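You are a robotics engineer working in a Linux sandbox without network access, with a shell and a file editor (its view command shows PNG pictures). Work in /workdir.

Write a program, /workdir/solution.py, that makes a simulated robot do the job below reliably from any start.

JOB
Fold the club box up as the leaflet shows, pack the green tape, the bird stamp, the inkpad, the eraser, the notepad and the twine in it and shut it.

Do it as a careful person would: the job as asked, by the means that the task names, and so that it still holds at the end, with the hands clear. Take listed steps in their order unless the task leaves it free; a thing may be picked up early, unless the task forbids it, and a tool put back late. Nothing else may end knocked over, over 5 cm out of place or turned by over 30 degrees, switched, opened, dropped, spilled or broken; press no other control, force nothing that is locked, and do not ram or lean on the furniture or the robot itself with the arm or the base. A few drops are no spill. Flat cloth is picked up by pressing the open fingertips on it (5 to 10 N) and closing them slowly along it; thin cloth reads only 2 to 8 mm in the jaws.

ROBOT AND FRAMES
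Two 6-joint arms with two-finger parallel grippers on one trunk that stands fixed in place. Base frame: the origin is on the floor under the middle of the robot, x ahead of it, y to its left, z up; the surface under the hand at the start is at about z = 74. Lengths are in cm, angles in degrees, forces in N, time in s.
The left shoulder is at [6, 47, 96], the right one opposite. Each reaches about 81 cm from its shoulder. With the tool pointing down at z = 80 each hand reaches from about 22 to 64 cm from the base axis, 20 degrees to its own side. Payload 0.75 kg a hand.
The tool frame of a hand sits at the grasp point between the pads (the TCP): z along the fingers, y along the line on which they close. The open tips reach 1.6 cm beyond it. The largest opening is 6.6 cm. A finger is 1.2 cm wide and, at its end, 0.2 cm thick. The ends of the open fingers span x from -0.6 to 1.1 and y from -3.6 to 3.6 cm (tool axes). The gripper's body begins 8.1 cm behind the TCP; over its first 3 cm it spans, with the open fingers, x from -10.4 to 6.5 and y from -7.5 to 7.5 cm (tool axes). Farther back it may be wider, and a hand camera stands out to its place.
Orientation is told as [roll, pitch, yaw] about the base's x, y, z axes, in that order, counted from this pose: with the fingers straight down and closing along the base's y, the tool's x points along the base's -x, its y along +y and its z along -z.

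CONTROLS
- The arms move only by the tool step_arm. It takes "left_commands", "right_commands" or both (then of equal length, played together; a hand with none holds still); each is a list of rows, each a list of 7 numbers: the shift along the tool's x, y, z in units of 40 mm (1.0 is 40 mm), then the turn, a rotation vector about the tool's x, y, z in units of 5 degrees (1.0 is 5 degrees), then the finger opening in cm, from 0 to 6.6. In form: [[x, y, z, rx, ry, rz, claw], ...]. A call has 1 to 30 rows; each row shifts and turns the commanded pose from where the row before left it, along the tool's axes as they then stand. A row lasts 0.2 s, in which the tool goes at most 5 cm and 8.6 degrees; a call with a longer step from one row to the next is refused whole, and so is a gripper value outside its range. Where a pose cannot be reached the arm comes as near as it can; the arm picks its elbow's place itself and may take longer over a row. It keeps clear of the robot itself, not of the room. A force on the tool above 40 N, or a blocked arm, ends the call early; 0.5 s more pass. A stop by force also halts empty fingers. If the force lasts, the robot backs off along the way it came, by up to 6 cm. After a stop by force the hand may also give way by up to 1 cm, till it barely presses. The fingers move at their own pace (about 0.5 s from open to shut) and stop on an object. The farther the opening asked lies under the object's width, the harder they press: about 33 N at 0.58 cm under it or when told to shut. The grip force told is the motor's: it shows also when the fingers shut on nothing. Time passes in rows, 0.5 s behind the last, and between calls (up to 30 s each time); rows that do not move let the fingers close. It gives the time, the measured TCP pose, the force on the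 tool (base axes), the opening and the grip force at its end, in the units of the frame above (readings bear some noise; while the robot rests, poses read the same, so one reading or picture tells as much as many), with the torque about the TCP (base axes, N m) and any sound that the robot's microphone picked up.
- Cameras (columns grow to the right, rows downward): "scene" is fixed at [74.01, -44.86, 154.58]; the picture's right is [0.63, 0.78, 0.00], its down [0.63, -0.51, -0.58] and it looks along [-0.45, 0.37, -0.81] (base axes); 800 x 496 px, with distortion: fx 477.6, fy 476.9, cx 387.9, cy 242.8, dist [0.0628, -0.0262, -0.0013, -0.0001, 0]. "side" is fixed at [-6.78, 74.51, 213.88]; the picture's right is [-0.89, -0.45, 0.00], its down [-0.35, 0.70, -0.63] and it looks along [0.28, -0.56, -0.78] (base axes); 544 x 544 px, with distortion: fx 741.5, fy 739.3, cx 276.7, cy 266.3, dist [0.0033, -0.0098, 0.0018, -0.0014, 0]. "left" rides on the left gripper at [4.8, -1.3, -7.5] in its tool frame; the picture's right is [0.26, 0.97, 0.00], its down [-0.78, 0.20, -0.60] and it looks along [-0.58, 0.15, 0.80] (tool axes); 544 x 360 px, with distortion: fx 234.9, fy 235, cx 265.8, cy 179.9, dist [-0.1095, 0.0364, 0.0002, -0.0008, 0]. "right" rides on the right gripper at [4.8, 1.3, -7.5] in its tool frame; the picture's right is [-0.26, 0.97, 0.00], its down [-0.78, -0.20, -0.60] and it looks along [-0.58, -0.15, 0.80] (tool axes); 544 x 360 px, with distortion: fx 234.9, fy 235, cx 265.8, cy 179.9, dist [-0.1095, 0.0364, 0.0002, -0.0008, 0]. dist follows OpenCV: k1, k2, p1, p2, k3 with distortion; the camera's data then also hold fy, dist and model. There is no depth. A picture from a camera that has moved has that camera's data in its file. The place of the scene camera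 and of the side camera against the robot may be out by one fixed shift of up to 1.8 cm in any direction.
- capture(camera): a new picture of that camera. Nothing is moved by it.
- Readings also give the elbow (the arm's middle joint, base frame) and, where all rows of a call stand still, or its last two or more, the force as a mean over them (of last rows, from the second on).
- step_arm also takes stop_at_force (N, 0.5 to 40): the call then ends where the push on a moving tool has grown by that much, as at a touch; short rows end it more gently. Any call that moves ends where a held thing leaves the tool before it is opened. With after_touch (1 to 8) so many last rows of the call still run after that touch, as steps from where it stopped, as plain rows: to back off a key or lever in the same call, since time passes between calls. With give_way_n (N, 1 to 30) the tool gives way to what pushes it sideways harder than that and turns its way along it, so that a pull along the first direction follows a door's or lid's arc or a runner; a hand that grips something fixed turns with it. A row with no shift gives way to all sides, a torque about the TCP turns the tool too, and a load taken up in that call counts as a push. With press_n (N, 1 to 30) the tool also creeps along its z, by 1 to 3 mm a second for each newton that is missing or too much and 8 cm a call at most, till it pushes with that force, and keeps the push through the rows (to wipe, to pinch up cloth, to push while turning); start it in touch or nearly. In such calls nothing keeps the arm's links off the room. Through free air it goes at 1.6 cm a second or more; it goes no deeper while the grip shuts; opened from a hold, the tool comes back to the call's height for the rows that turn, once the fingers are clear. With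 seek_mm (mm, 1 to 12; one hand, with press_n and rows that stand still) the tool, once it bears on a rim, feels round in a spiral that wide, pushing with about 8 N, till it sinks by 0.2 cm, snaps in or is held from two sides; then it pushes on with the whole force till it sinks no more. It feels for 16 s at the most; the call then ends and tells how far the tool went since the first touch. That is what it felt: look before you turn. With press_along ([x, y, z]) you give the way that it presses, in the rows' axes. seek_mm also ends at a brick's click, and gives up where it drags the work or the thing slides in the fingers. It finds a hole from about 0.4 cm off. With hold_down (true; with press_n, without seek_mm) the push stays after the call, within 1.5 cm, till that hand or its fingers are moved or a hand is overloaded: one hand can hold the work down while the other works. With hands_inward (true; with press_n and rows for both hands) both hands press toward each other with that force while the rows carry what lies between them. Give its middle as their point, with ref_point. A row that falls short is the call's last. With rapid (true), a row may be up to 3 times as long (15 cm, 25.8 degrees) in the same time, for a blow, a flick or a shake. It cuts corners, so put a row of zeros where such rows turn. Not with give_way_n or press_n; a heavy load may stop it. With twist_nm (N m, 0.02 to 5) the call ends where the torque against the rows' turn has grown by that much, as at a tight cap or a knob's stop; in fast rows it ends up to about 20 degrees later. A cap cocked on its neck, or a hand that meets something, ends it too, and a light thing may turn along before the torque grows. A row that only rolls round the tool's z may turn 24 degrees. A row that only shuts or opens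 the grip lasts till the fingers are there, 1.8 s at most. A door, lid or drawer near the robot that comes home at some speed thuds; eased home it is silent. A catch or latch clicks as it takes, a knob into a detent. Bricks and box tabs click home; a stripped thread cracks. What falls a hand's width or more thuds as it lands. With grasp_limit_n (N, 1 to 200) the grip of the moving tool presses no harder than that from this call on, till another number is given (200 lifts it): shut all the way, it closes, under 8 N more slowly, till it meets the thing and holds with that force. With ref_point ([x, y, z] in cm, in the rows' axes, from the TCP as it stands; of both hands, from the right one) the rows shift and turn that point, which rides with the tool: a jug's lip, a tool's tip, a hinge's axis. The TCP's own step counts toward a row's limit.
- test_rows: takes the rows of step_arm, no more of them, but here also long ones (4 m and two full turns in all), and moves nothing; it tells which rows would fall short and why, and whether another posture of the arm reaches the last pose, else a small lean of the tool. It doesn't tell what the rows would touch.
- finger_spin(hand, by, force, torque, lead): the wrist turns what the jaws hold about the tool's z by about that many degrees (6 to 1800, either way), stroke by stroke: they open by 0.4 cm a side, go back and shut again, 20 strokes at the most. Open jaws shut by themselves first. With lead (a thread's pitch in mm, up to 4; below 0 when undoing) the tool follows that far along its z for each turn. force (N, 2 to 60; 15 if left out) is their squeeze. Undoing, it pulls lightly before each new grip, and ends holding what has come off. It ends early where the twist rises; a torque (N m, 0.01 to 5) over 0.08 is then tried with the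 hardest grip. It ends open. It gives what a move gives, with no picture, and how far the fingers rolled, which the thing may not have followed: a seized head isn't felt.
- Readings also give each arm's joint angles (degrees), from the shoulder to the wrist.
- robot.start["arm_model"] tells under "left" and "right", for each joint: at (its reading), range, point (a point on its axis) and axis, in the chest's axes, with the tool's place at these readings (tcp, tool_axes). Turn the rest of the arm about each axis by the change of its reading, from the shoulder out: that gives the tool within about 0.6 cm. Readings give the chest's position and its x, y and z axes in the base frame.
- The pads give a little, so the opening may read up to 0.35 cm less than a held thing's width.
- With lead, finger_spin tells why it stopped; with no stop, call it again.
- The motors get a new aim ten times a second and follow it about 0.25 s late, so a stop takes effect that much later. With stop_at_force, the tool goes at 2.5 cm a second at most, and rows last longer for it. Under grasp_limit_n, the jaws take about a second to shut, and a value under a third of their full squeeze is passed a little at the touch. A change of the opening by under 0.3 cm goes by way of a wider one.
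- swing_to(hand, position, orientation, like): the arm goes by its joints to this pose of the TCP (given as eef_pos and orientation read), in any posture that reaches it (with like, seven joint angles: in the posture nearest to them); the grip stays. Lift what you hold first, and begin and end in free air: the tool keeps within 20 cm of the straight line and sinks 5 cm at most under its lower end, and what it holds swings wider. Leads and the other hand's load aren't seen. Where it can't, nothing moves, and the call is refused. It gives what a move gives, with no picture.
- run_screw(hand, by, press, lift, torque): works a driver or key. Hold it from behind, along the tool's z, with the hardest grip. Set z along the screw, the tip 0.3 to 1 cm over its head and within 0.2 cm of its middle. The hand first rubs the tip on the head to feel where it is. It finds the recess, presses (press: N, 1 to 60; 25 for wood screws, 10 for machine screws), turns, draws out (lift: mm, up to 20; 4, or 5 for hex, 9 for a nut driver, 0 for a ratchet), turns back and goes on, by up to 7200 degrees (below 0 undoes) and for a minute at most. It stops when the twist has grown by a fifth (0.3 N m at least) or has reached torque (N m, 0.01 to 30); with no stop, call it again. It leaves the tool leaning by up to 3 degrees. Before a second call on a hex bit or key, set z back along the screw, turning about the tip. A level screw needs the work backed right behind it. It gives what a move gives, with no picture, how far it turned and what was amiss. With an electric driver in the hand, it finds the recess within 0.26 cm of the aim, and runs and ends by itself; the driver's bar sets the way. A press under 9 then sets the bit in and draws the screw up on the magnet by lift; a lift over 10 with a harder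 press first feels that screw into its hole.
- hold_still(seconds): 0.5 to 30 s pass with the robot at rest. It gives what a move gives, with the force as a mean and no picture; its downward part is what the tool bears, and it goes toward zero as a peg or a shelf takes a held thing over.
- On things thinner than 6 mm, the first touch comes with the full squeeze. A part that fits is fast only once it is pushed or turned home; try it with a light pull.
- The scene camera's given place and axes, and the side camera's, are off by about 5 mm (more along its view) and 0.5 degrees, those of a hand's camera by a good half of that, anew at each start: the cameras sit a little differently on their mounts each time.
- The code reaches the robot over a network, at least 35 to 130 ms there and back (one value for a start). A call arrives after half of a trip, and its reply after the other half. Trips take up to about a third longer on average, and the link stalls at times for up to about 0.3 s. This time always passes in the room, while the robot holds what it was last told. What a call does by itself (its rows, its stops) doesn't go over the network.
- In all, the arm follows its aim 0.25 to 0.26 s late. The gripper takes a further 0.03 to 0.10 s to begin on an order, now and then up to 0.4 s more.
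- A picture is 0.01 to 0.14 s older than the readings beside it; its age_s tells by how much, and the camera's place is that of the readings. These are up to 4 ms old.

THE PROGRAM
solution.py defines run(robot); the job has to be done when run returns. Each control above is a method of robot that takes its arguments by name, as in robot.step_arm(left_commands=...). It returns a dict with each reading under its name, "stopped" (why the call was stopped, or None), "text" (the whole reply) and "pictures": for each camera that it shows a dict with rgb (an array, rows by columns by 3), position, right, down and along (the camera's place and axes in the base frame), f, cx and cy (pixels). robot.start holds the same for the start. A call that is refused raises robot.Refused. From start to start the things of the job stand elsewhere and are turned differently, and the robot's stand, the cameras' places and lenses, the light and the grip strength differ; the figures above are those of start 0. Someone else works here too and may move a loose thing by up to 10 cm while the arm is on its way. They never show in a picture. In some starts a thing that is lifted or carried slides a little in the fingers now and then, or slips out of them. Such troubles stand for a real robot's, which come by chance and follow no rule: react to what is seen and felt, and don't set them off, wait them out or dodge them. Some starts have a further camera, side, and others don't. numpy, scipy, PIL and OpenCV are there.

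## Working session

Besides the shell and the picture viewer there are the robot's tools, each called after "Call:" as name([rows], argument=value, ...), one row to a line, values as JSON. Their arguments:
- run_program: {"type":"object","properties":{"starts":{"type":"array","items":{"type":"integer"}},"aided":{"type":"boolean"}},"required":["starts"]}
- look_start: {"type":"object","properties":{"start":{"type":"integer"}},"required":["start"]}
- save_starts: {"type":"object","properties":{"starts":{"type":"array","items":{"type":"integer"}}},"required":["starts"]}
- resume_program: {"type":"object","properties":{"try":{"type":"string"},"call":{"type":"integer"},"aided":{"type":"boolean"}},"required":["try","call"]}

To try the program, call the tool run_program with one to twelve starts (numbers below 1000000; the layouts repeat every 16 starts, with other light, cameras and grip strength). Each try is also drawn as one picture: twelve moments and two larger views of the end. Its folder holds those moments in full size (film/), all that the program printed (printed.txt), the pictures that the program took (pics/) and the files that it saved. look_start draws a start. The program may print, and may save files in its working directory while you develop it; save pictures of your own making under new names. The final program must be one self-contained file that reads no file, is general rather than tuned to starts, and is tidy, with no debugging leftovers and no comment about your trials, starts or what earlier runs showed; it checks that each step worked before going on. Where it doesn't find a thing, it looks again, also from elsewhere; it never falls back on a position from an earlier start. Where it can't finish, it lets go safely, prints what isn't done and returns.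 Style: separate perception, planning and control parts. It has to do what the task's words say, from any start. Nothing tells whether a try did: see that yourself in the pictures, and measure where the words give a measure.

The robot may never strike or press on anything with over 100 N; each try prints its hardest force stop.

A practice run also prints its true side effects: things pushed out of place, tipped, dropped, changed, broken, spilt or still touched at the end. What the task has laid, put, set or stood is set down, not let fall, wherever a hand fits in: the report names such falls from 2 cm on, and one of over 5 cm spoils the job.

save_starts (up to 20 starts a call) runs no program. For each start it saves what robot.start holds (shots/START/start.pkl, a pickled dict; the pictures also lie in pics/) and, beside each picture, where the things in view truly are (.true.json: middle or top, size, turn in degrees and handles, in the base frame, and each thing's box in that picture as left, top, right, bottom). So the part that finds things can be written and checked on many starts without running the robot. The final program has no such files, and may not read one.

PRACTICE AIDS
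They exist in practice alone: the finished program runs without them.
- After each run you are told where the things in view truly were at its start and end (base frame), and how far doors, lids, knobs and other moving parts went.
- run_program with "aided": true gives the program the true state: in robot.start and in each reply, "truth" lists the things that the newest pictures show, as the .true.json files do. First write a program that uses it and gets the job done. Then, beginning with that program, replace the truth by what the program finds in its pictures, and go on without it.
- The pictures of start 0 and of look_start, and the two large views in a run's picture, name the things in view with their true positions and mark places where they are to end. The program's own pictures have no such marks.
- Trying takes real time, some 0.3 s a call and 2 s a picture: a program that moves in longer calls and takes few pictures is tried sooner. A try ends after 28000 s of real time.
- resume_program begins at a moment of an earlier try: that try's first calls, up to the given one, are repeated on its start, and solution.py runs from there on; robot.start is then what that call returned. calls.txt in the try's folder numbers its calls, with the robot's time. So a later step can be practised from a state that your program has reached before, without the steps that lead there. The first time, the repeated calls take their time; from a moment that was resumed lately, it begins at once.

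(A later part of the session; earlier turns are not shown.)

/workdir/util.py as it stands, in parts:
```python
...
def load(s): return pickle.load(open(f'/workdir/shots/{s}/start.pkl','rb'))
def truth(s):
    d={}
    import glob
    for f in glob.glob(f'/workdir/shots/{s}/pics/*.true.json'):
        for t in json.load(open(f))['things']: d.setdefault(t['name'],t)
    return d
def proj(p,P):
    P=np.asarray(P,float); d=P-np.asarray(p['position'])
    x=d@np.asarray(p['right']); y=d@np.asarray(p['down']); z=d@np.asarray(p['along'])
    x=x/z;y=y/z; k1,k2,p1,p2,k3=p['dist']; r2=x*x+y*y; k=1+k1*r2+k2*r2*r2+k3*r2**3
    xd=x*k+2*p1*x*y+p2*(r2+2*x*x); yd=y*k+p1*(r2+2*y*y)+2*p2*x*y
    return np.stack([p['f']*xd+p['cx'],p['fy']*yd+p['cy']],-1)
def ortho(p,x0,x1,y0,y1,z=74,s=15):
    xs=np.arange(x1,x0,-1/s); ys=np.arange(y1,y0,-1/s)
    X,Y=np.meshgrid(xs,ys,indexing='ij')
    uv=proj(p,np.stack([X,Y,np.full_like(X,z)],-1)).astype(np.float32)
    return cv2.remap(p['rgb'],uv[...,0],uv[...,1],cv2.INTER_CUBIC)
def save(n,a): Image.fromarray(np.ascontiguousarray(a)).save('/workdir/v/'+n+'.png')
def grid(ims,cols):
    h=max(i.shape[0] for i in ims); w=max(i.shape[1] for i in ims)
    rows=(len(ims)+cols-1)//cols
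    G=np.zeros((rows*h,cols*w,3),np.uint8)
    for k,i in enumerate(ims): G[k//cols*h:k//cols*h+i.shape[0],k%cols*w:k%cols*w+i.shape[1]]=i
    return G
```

View /workdir/v/a.png

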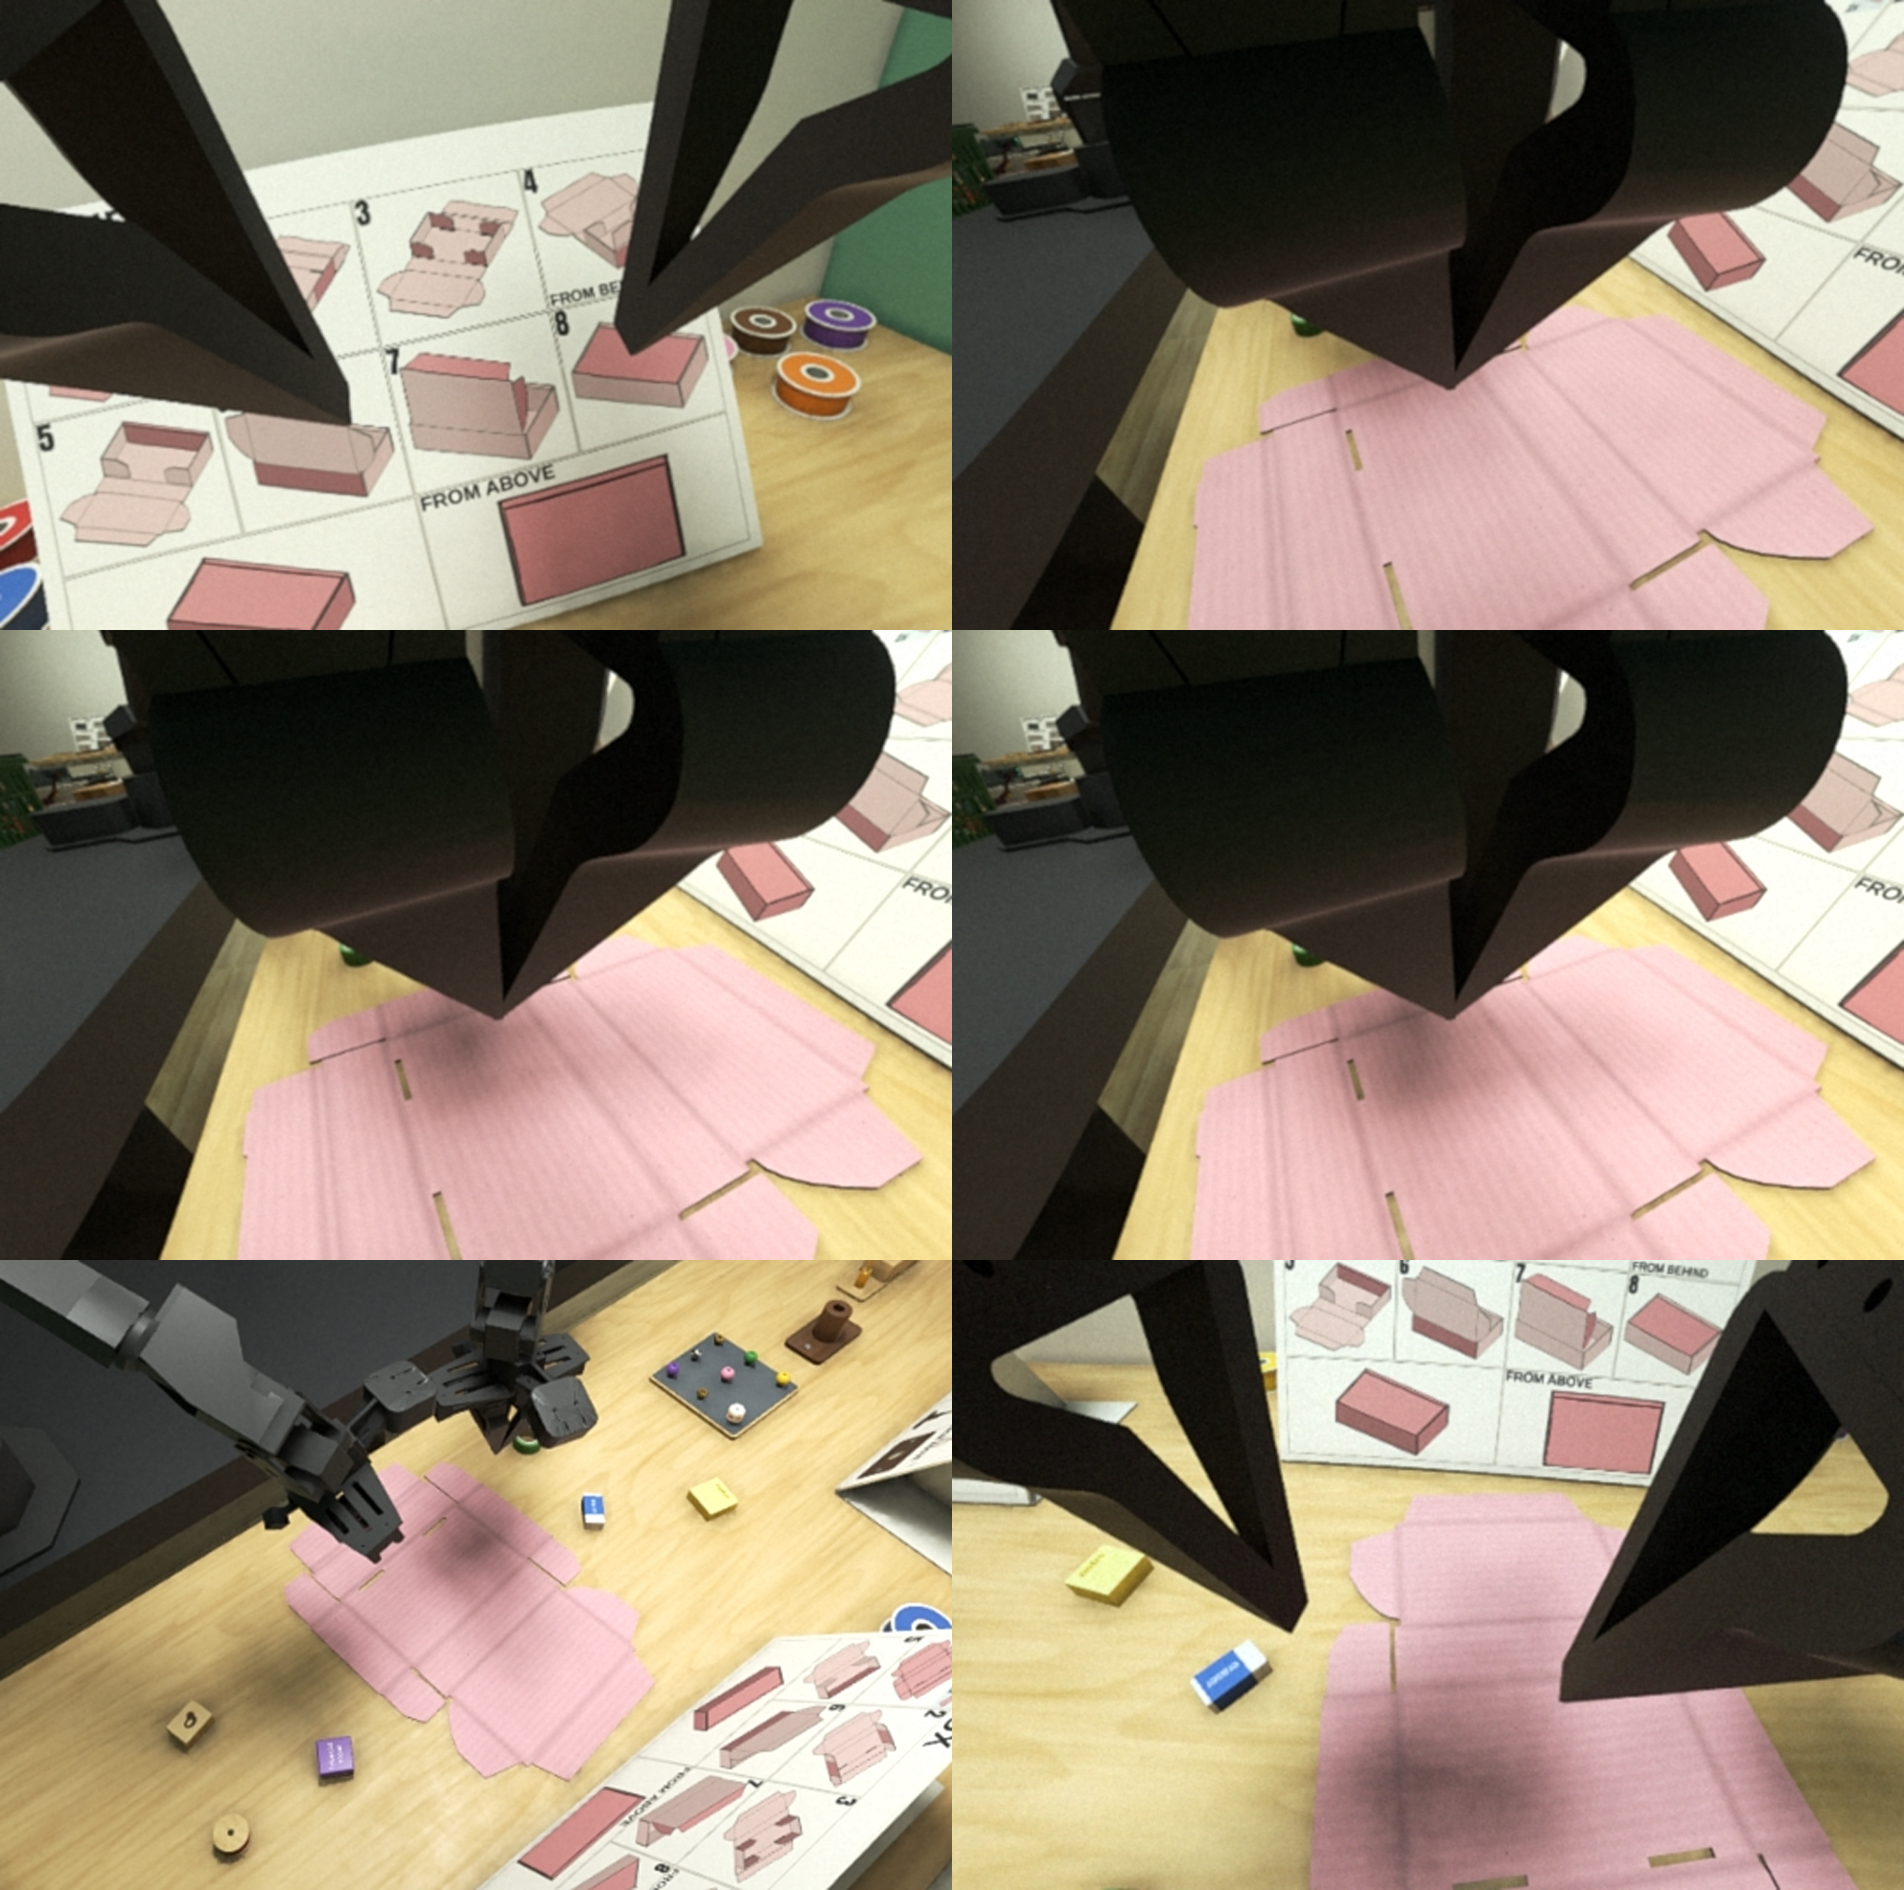

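```bash
cd /workdir; cat > dev0.py <<'E'
import numpy as np, pickle, time, os
from scipy.spatial.transform import Rotation as Rot
np.set_printoptions(precision=2,suppress=True,linewidth=200)
R0=np.diag([-1.,1,-1])
def ori(o): return Rot.from_euler('xyz',o,degrees=True).as_matrix()@R0
def rows(p0,Ra,p1,Rb,g,n=None):
    rv=Rot.from_matrix(Ra.T@Rb).as_rotvec()
    if n is None: n=int(max(1,np.ceil(np.linalg.norm(p1-p0)/4),np.ceil(np.degrees(np.linalg.norm(rv))/8)))
    out=[];R=Ra
    for i in range(n):
        out.append([*(R.T@(p1-p0)/n/4),*(np.degrees(rv)/n/5),g]); R=R@Rot.from_rotvec(rv/n).as_matrix()
    return [[float(x) for x in r] for r in out]
class D:
    def __init__(s,robot):
        s.robot=robot; s.r=robot.start; s.log=[]
        s.cmd={h:(np.array(s.r[h+'_eef_pos']),ori(s.r[h+'_orientation'])) for h in('left','right')}
    def go(s,h,p,o,g,n=None,**k):
        p=np.array(p,float);R=ori(o) if np.ndim(o)==1 else o
        r=s.r=s.robot.step_arm(**{h+'_commands':rows(*s.cmd[h],p,R,g,n)},**k); s.cmd[h]=(p,R)
        print('go',h,p,o if np.ndim(o)==1 else '','->',r[h+'_eef_pos'],r[h+'_orientation'],'F',r[h+'_force'],r[h+'_gripper_width'],r['stopped'],r['time_s'],[k for k in r if k not in s.robot.start and 'allow' not in k])
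        return r
    def cap(s,c,name):
        r=s.robot.capture(camera=c); pickle.dump(dict(pic=r['pictures'][c],read={k:v for k,v in s.r.items() if k!='pictures'},truth=r.get('truth')),open(name+'.pkl','wb')); return r
E
cat > solution.py <<'E'
import sys; sys.path.insert(0,'/workdir')
from dev0 import *
def run(robot):
    d=D(robot); go=d.go
    r=robot.test_rows(left_commands=[[0,0,1,0,0,0,6.6]]); print(r)
    r=robot.test_rows(left_commands=[[-20,0,1,0,0,0,6.6]]); print(r)
    go('right',[30,-45,100],[0,0,0],6.6)
    k=0
    for p,o in [([39,-12,92],[0,30,0]),([52,-11,88],[0,25,0]),([33,-12,86],[0,10,0]),([40,-8,86],[0,0,-90]),([40,-8,86],[0,-35,-90]),([40,-4,80],[0,0,-90]),([40,-4,80],[30,0,0]),([40,-12,82],[-30,0,0]),([45,-12,86],[0,0,90])]:
        go('left',p,o,6.6); d.cap('left','L%d'%k); k+=1
    go('left',[40,-12,84],[0,0,0],6.6)
    for g in [6.6,5,3.5,2,0]:
        go('left',[40,-12,84],[0,0,0],g,4); d.cap('left','G%d'%k); k+=1
    go('left',[38,5,79],[0,0,0],0)
    for z in [77,76.5,76,75.5,75,74.5,74,73.5,74.5,75.5,76.5,79]:
        go('left',[38,5,z],[0,0,0],0,2)
    r=go('left',[38,5,73],[0,0,0],0,12,stop_at_force=5); print(r['text'])
    d.cmd['left']=(np.array([38,5,75.]),ori([0,0,0]))
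    go('left',[38,5,75],[0,0,0],0,2)
    go('left',[38,5,79],[0,0,0],0,2)
    r=go('left',[38,5,76],[0,0,0],0,2)
    r=go('left',[38,5,76],[0,0,0],0,8,press_n=5); print(r['text'])
    go('left',[38,5,76],[0,0,0],0,2)
    go('left',[38,5,80],[0,0,0],0,2)
    go('left',[35,25,100],[0,0,0],6.6)
    for p,o in [([39,-12,92],[0,30,0]),([52,-11,88],[0,25,0]),([33,-12,86],[0,10,0]),([40,-16,86],[0,0,90]),([40,-16,86],[0,-35,90]),([40,-20,80],[0,0,90]),([40,-20,80],[-30,0,0]),([40,-12,82],[30,0,0])]:
        go('right',p,o,6.6); d.cap('right','R%d'%k); k+=1
E
```

```text
(no output)
```

Call:
run_program(starts=[0])

```text
start 0: the program ran to its end; ended at 76 s after 69 calls; force stops 0; side effects: none; picture: runs/003_start0/film.png
truly, at the start (base frame, cm): club box middle [39.0, -12.1, 74.1], turned -84.0 degrees; green tape middle [31.0, 9.5, 74.9], turned -33.0 degrees; club box inside top [39.2, -12.0, 74.3], turned -84.0 degrees; bird stamp middle [36.7, -41.3, 75.0], turned 105.0 degrees; inkpad middle [48.3, -32.4, 74.9], turned 150.0 degrees; eraser middle [43.7, 7.7, 74.8], turned 138.0 degrees; notepad middle [51.2, 19.7, 74.8], turned -13.0 degrees; twine middle [48.1, -43.7, 75.0], turned -168.0 degrees; club box left side middle [37.8, -0.7, 74.1], turned to 0.0 degrees (shut 90.0, open 0.0); club box left front ear middle [29.7, -1.6, 74.1], turned to -0.0 degrees (shut 90.0, open 0.0); club box right front ear middle [32.1, -24.2, 74.1], turned to -0.0 degrees (shut 90.0, open 0.0); club box right side middle [40.2, -23.4, 74.1], turned to 0.0 degrees (shut 90.0, open 0.0); club box left back ear middle [45.6, 0.1, 74.1], turned to 0.0 degrees (shut 90.0, open 0.0); club box right back ear middle [48.0, -22.6, 74.1], turned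 to 0.0 degrees (shut 90.0, open 0.0); club box front wall middle [31.1, -12.9, 74.1], turned to -0.0 degrees (shut 90.0, open 0.0); club box left lid wing middle [53.4, -0.2, 74.1], turned to 0.0 degrees (shut 90.0, open 0.0)
truly, at the end (base frame, cm): club box middle [39.0, -12.1, 74.1], turned -84.0 degrees; green tape middle [31.0, 9.5, 74.9], turned -33.0 degrees; club box inside top [39.2, -12.0, 74.3], turned -84.0 degrees; bird stamp middle [36.7, -41.3, 75.0], turned 105.0 degrees; inkpad middle [48.3, -32.4, 74.9], turned 150.0 degrees; eraser middle [43.7, 7.7, 74.8], turned 138.0 degrees; notepad middle [51.2, 19.7, 74.8], turned -13.0 degrees; twine middle [48.1, -43.7, 75.0], turned -168.0 degrees; club box front wall middle [31.1, -12.9, 74.1], turned to -0.0 degrees (shut 90.0, open 0.0); club box wall top middle [28.5, -13.2, 74.1], turned to -0.0 degrees (shut 90.0, open 0.0); club box inner wall middle [26.0, -13.4, 74.1], turned to -0.0 degrees (shut 90.0, open 0.0); club box left front ear middle [29.7, -1.6, 74.1], turned to -0.0 degrees (shut 90.0, open 0.0); club box right front ear middle [32.1, -24.2, 74.1], turned to -0.0 degrees (shut 90.0, open 0.0); club box left side middle [37.8, -0.7, 74.1], turned to 0.0 degrees (shut 90.0, open 0.0); club box right side middle [40.2, -23.4, 74.1], turned to 0.0 degrees (shut 90.0, open 0.0); club box back wall middle [46.9, -11.2, 74.1], turned to -0.0 degrees (shut 90.0, open 0.0)
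truly, parts that move: club box left side turns from 90 (shut) to 0 (open) degrees: 0 at the start, 0 to 0 on the way, 0 at the end; club box left front ear turns from 90 (shut) to 0 (open) degrees: -0 at the start, -0 to -0 on the way, -0 at the end; club box right front ear turns from 90 (shut) to 0 (open) degrees: -0 at the start, -0 to -0 on the way, -0 at the end; club box right side turns from 90 (shut) to 0 (open) degrees: 0 at the start, 0 to 0 on the way, 0 at the end; club box left back ear turns from 90 (shut) to 0 (open) degrees: 0 at the start, 0 to 0 on the way, 0 at the end; club box right back ear turns from 90 (shut) to 0 (open) degrees: 0 at the start, 0 to 0 on the way, 0 at the end; club box front wall turns from 90 (shut) to 0 (open) degrees: -0 at the start, -0 to -0 on the way, -0 at the end; club box left lid wing turns from 90 (shut) to 0 (open) degrees: 0 at the start, 0 to 0 on the way, 0 at the end
2.8, -4.0, -3.3] 0.0 None 50.8 []
go left [38.  5. 76.] [0, 0, 0] -> [26.73, 16.98, 80.81] [-0.4, -16.4, -0.1] F [0.0, -0.6, 2.9] 0.0 None 51.8 []
go left [38.  5. 76.] [0, 0, 0] -> [27.19, 17.1, 79.14] [-0.3, -16.3, -0.2] F [-0.7, 0.6, 2.7] 0.0 None 54.0 ['left_mean force', 'right_mean force']
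time_s: 54.0
left_eef_pos: [27.19, 17.1, 79.14]
left_orientation: [-0.3, -16.3, -0.2]
left_force: [-0.7, 0.6, 2.7]
left_mean force: [-0.56, 0.19, 2.55]
left_ft_torque: [0.18, 0.02, 0.09]
left_gripper_width: 0.0
left_grip_force: 25.7
left_joint angles: [62.4, 19.5, 0.0, 123.7, -27.7, 31.9, 85.1]
left_elbow: [13.19, 33.21, 122.3]
right_eef_pos: [29.91, -44.98, 99.89]
right_orientation: [0.2, 0.2, -0.1]
right_force: [1.4, 0.7, -0.7]
right_mean force: [1.39, 0.09, -0.25]
right_ft_torque: [-0.02, 0.01, -0.01]
right_gripper_width: 6.59
right_grip_force: 0.0
right_joint angles: [4.7, -21.2, 0.0, 123.3, 0.3, 78.1, 4.6]
right_elbow: [0.69, -47.4, 126.13]
left joints allow a turn about the tool's z of: [260.0, -90.0]
chest position: [0.0, 0.01, 96.02]
chest axes: [[1.0, 0.0, 0.0], [0.0, 1.0, 0.0], [0.0, 0.0, 1.0]]
go left [38.  5. 76.] [0, 0, 0] -> [27.19, 17.11, 79.11] [-0.3, -16.3, -0.1] F [-1.3, 1.3, 2.7] 0.0 None 55.0 ['left_mean force', 'right_mean force']
go left [38.  5. 80.] [0, 0, 0] -> [26.12, 17.43, 81.9] [1.0, -15.9, -0.3] F [2.1, -3.1, -4.9] 0.0 None 56.0 []
go left [ 35.  25. 100.] [0, 0, 0] -> [17.57, 37.17, 100.56] [0.1, -16.2, -0.2] F [-0.7, -1.0, -3.8] 6.59 None 58.2 []
go right [ 39. -12.  92.] [0, 30, 0] -> [38.99, -12.29, 92.11] [0.0, 29.3, -0.1] F [-10.4, -7.4, -1.9] 6.59 None 60.6 []
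go right [ 52. -11.  88.] [0, 25, 0] -> [44.35, -11.51, 90.48] [0.2, 27.1, 0.1] F [2.8, 0.9, 2.2] 6.59 None 62.0 ['right hand out of reach, approached as far as the arm can']
go right [ 33. -12.  86.] [0, 10, 0] -> [25.42, -12.86, 88.25] [-1.3, 13.6, -0.3] F [4.5, 7.0, -1.2] 6.59 None 63.9 []
go right [ 40. -16.  86.] [0, 0, 90] -> [32.06, -16.64, 87.86] [3.6, 1.4, 89.7] F [5.7, 7.2, -0.8] 6.59 None 67.1 []
go right [ 40. -16.  86.] [0, -35, 90] -> [31.98, -16.64, 88.04] [4.5, -33.9, 88.0] F [6.5, 3.7, -2.5] 6.59 None 68.8 []
go right [ 40. -20.  80.] [0, 0, 90] -> [31.91, -20.76, 83.11] [2.3, -0.6, 89.9] F [-4.5, -5.3, 1.2] 6.59 None 70.5 []
go right [ 40. -20.  80.] [-30, 0, 0] -> [31.91, -20.71, 83.05] [-29.8, 2.5, 0.4] F [-4.5, -6.2, 1.4] 6.59 None 73.8 []
go right [ 40. -12.  82.] [30, 0, 0] -> [31.8, -12.8, 83.86] [28.6, 3.6, 0.4] F [6.3, 5.4, -3.4] 6.59 None 76.1 []
```

```bash
cd /workdir; grep -v "^left_\|^right_\|^chest" runs/003_start0/printed.txt | cut -c1-400 | head -42
```

```text
{'stopped': None, 'text': 'every row is in reach', 'every row is in reach': '', 'pictures': {}}
{'stopped': None, 'text': 'left hand would fall short: row 1 (row 1: the arm is stretched; short by 70.5 cm and 0.0 degrees; no clear posture reaches the last pose from here)', 'left hand would fall short': 'row 1 (row 1: the arm is stretched; short by 70.5 cm and 0.0 degrees; no clear posture reaches the last pose from here)', 'pictures': {}}
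go right [ 30. -45. 100.] [0, 0, 0] -> [30.12, -44.83, 99.81] [0.1, 0.6, 0.1] F [6.6, 0.8, 1.9] 6.59 None 1.8 []
go left [ 39. -12.  92.] [0, 30, 0] -> [35.89, 1.07, 97.75] [0.3, 8.8, -0.4] F [-3.4, 3.2, -0.5] 6.59 None 2.9 ['left hand out of reach, approached as far as the arm can']
go left [ 52. -11.  88.] [0, 25, 0] -> [36.12, 1.17, 97.71] [0.2, 8.8, -0.1] F [-1.1, 1.2, 0.7] 6.59 None 3.8 ['left hand out of reach, approached as far as the arm can']
go left [ 33. -12.  86.] [0, 10, 0] -> [18.75, 0.27, 88.96] [1.9, -5.9, -0.4] F [2.3, -9.9, -0.6] 6.59 None 5.9 []
go left [40. -8. 86.] [0, 0, -90] -> [25.05, 4.11, 91.19] [15.8, 1.5, -89.9] F [2.3, -8.8, -0.2] 6.59 None 9.0 []
go left [40. -8. 86.] [0, -35, -90] -> [25.12, 4.13, 91.45] [18.8, -31.9, -101.2] F [2.3, -6.2, -2.0] 6.59 None 10.7 []
go left [40. -4. 80.] [0, 0, -90] -> [26.9, 8.4, 86.87] [16.2, -0.3, -90.1] F [-1.3, 7.3, 0.6] 6.59 None 12.4 []
go left [40. -4. 80.] [30, 0, 0] -> [26.9, 8.25, 86.75] [29.9, -16.1, -0.5] F [-3.3, 8.3, -0.1] 6.59 None 15.6 []
go left [ 40. -12.  82.] [-30, 0, 0] -> [26.25, 0.29, 87.34] [-28.1, -15.7, -0.7] F [2.6, -7.7, -2.6] 6.59 None 17.8 []
go left [ 45. -12.  86.] [0, 0, 90] -> [29.85, 0.25, 93.95] [-16.6, -0.2, 89.2] F [-4.1, 9.2, -1.2] 6.59 None 20.9 []
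go left [ 40. -12.  84.] [0, 0, 0] -> [25.93, 0.28, 89.86] [0.7, -16.2, 0.1] F [2.1, -6.0, 1.5] 6.59 None 24.0 []
go left [ 40. -12.  84.] [0, 0, 0] -> [25.87, 0.25, 89.77] [0.7, -16.2, -0.1] F [1.8, -6.4, 1.6] 6.59 None 25.5 ['left_mean force', 'right_mean force']
go left [ 40. -12.  84.] [0, 0, 0] -> [25.87, 0.27, 89.72] [0.7, -16.2, -0.3] F [1.4, -5.5, 0.3] 5.0 None 27.1 ['left_mean force', 'right_mean force']
go left [ 40. -12.  84.] [0, 0, 0] -> [25.86, 0.28, 89.71] [0.7, -16.2, -0.3] F [1.9, -3.2, 0.4] 3.49 None 28.9 ['left_mean force', 'right_mean force']
go left [ 40. -12.  84.] [0, 0, 0] -> [25.85, 0.29, 89.71] [0.7, -16.1, -0.3] F [1.5, -3.8, 0.1] 2.02 None 30.6 ['left_mean force', 'right_mean force']
go left [ 40. -12.  84.] [0, 0, 0] -> [25.84, 0.3, 89.71] [0.7, -16.1, -0.3] F [0.8, -4.3, -0.5] 0.0 None 32.2 ['left_mean force', 'right_mean force']
go left [38.  5. 79.] [0, 0, 0] -> [25.21, 17.12, 84.47] [1.0, -15.7, -0.5] F [2.1, -5.7, -2.2] 0.0 None 33.9 []
go left [38.  5. 77.] [0, 0, 0] -> [25.99, 16.95, 83.62] [-0.6, -16.4, -0.1] F [0.3, -0.7, 2.7] 0.0 None 34.9 []
go left [38.   5.  76.5] [0, 0, 0] -> [26.07, 16.95, 83.15] [-0.5, -16.4, -0.1] F [0.2, 0.2, 3.1] 0.0 None 35.9 []
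go left [38.  5. 76.] [0, 0, 0] -> [26.25, 16.92, 82.72] [-0.6, -16.4, -0.1] F [-0.6, -0.8, 3.0] 0.0 None 36.9 []
go left [38.   5.  75.5] [0, 0, 0] -> [26.39, 16.98, 82.21] [-0.4, -16.4, -0.2] F [-0.4, 0.0, 2.9] 0.0 None 37.9 []
go left [38.  5. 75.] [0, 0, 0] -> [26.52, 16.94, 81.77] [-0.5, -16.4, -0.1] F [-0.2, -0.3, 3.2] 0.0 None 38.9 []
go left [38.   5.  74.5] [0, 0, 0] -> [26.66, 16.96, 81.22] [-0.5, -16.4, -0.2] F [0.4, -0.6, 3.3] 0.0 None 39.9 []
go left [38.  5. 74.] [0, 0, 0] -> [26.79, 17.03, 80.73] [-0.3, -16.3, -0.2] F [-1.1, 1.0, 2.3] 0.0 None 40.9 []
go left [38.   5.  73.5] [0, 0, 0] -> [26.93, 17.02, 80.26] [-0.4, -16.3, -0.2] F [-0.7, 0.4, 2.7] 0.0 None 41.9 []
go left [38.   5.  74.5] [0, 0, 0] -> [26.65, 17.36, 80.22] [0.6, -15.8, -0.1] F [1.8, -2.8, -3.8] 0.0 None 42.9 []
go left [38.   5.  75.5] [0, 0, 0] -> [26.35, 17.36, 81.05] [0.8, -15.7, -0.2] F [2.4, -2.4, -4.1] 0.0 None 43.9 []
go left [38.   5.  76.5] [0, 0, 0] -> [26.1, 17.4, 81.98] [0.8, -15.7, -0.2] F [2.1, -2.9, -4.0] 0.0 None 44.9 []
go left [38.  5. 79.] [0, 0, 0] -> [25.33, 17.63, 84.19] [1.3, -15.6, -0.3] F [1.0, 0.2, -5.1] 0.0 None 45.9 []
go left [38.  5. 73.] [0, 0, 0] -> [26.99, 17.05, 79.74] [-0.2, -16.3, -0.2] F [-0.2, 0.7, 2.2] 0.0 None 48.8 []
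time_s: 48.8
left joints allow a turn about the tool's z of: [260.0, -90.0]
go left [38.  5. 75.] [0, 0, 0] -> [26.99, 17.05, 79.72] [-0.2, -16.3, -0.2] F [-1.4, 1.0, 3.1] 0.0 None 49.9 ['left_mean force', 'right_mean force']
go left [38.  5. 79.] [0, 0, 0] -> [25.93, 17.32, 82.54] [0.7, -15.8, -0.1] F [2.8, -4.0, -3.3] 0.0 None 50.8 []
go left [38.  5. 76.] [0, 0, 0] -> [26.73, 16.98, 80.81] [-0.4, -16.4, -0.1] F [0.0, -0.6, 2.9] 0.0 None 51.8 []
go left [38.  5. 76.] [0, 0, 0] -> [27.19, 17.1, 79.14] [-0.3, -16.3, -0.2] F [-0.7, 0.6, 2.7] 0.0 None 54.0 ['left_mean force', 'right_mean force']
time_s: 54.0
left joints allow a turn about the tool's z of: [260.0, -90.0]
go left [38.  5. 76.] [0, 0, 0] -> [27.19, 17.11, 79.11] [-0.3, -16.3, -0.1] F [-1.3, 1.3, 2.7] 0.0 None 55.0 ['left_mean force', 'right_mean force']
go left [38.  5. 80.] [0, 0, 0] -> [26.12, 17.43, 81.9] [1.0, -15.9, -0.3] F [2.1, -3.1, -4.9] 0.0 None 56.0 []
```

```bash
cd /workdir; python3 -c "
from util import *
import glob,re
fs=sorted(glob.glob('runs/003_start0/[LRG]*.pkl'),key=lambda f:int(re.findall(r'(\d+)\.pkl',f)[0]))
ims=[]
for f in fs:
    if 'G1' in f: continue
    p=pickle.load(open(f,'rb'))['pic']
    o=ortho(p,18,68,-35,12,z=74.15,s=6).copy(); cv2.putText(o,f.split('/')[-1],(5,20),0,.6,(255,255,255),2); ims.append(o)
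save('a',grid(ims,6))
"
```

```text
(no output)
```

View /workdir/v/a.png

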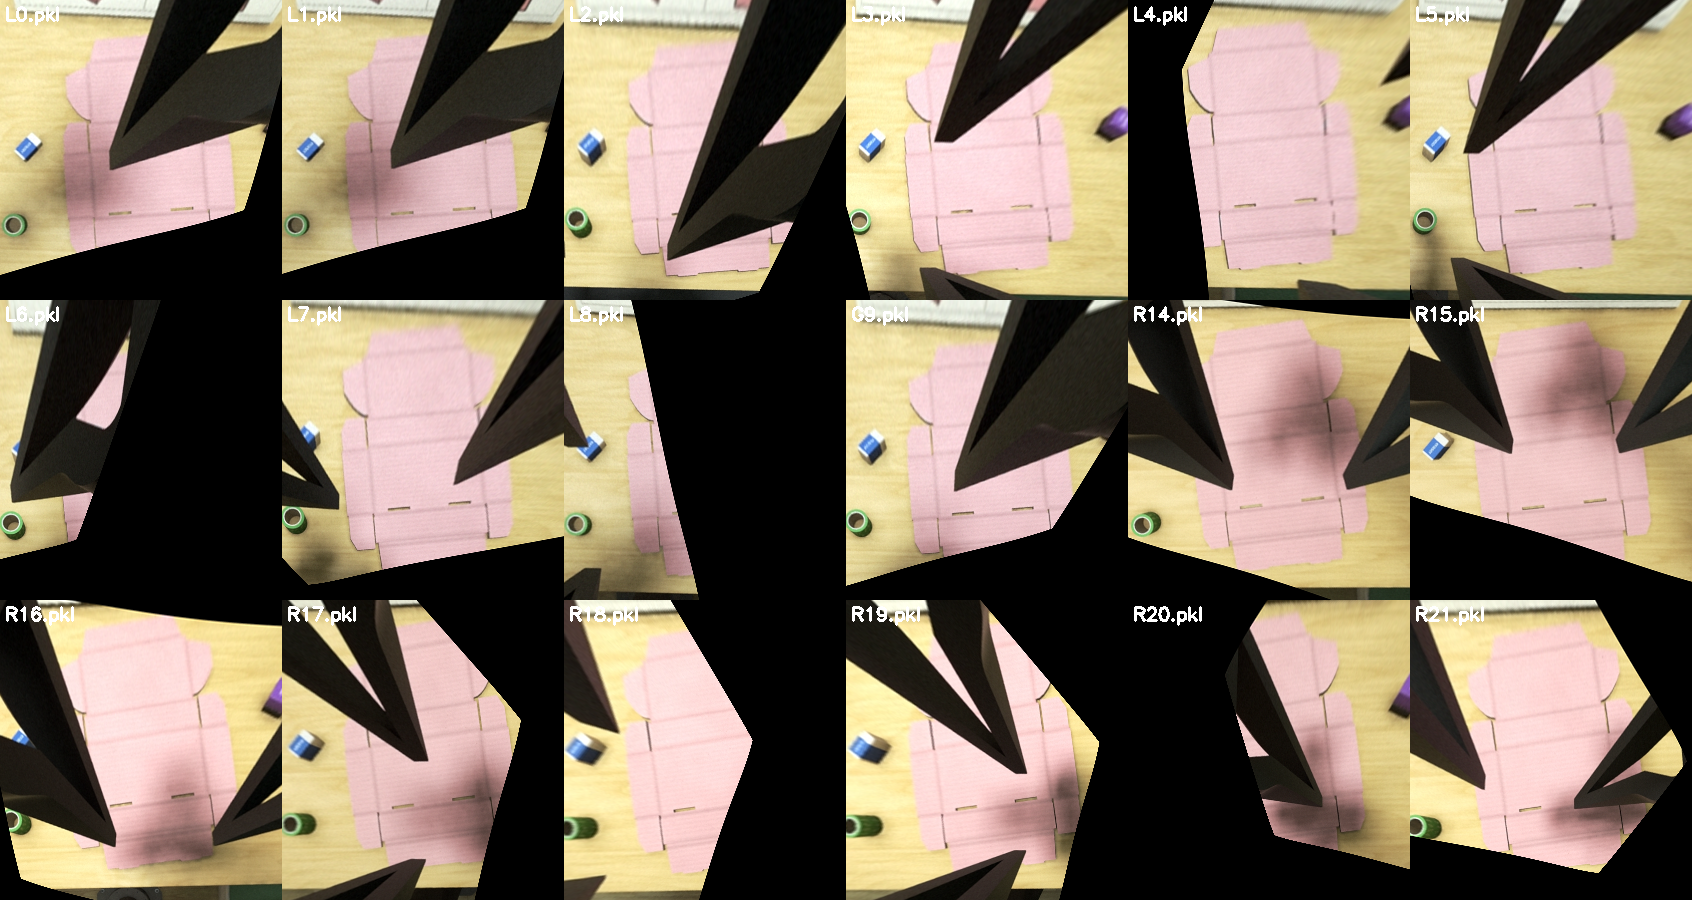

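```bash
cd /workdir; cat > t1.py <<'E'
from util import *
from scipy.optimize import least_squares
from scipy.spatial.transform import Rotation as Rot
def pink(rgb):
    f=rgb.astype(np.float32)+1; return (f[...,2]-f[...,1])/f.sum(-1)
def boxortho(p,c,yaw,s=20,z=74.15,U=(-17,26),V=(-15,15)):
    us=np.arange(U[0],U[1],1/s); vs=np.arange(V[1],V[0],-1/s)
    Vv,Uu=np.meshgrid(vs,us,indexing='ij'); a=np.radians(yaw)
    X=c[0]+Uu*np.cos(a)-Vv*np.sin(a); Y=c[1]+Uu*np.sin(a)+Vv*np.cos(a)
    uv=proj(p,np.stack([X,Y,np.full_like(X,z)],-1)).astype(np.float32)
    return cv2.remap(p['rgb'],uv[...,0],uv[...,1],cv2.INTER_CUBIC)
if __name__=='__main__':
    ims=[]
    for s,cam in [(0,'scene'),(1,'scene'),(3,'scene'),(5,'scene'),(7,'scene'),(11,'scene'),(12,'scene'),(13,'scene'),(15,'scene'),(12,'side'),(14,'side'),(6,'side')]:
        t=truth(s)['club box']; ims.append(boxortho(load(s)['pictures'][cam],t['centre'],t['yaw']+90))
    def feat(i):
        g=cv2.cvtColor(i,cv2.COLOR_RGB2LAB)[...,1].astype(np.float32); return np.clip((g-130)/12,0,1)
    ref=cv2.GaussianBlur(feat(ims[0]),(0,0),3); out=[];Ws=[]
    for i in ims:
        W=np.eye(3,dtype=np.float32)
        for sg in (15,3):
            _,W=cv2.findTransformECC(cv2.GaussianBlur(feat(ims[0]),(0,0),sg),cv2.GaussianBlur(feat(i),(0,0),sg),W,cv2.MOTION_HOMOGRAPHY)
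        Ws.append(W); out.append(cv2.warpPerspective(i,W,i.shape[1::-1],flags=cv2.WARP_INVERSE_MAP|cv2.INTER_CUBIC))
    M=np.mean(Ws,0); m=np.median(out,0).astype(np.uint8)
    m=cv2.warpPerspective(m,M,m.shape[1::-1],flags=cv2.INTER_CUBIC)
    m=cv2.resize(m,None,fx=2,fy=2,interpolation=cv2.INTER_CUBIC)
    m=np.clip((m.astype(float)-100)*1.8,0,255).astype(np.uint8)
    for u in range(-16,26,2):
        for v in range(-14,15,2): cv2.circle(m,(int((u+17)*40),int((15-v)*40)),2,(0,0,255),-1)
        cv2.putText(m,str(u),(int((u+17)*40)-8,20),0,.6,(0,0,0),2)
    for v in range(-14,15,2): cv2.putText(m,str(v),(0,int((15-v)*40)+5),0,.6,(0,0,0),2)
    save('a',m)
E
python3 t1.py
```

```text
(no output)
```

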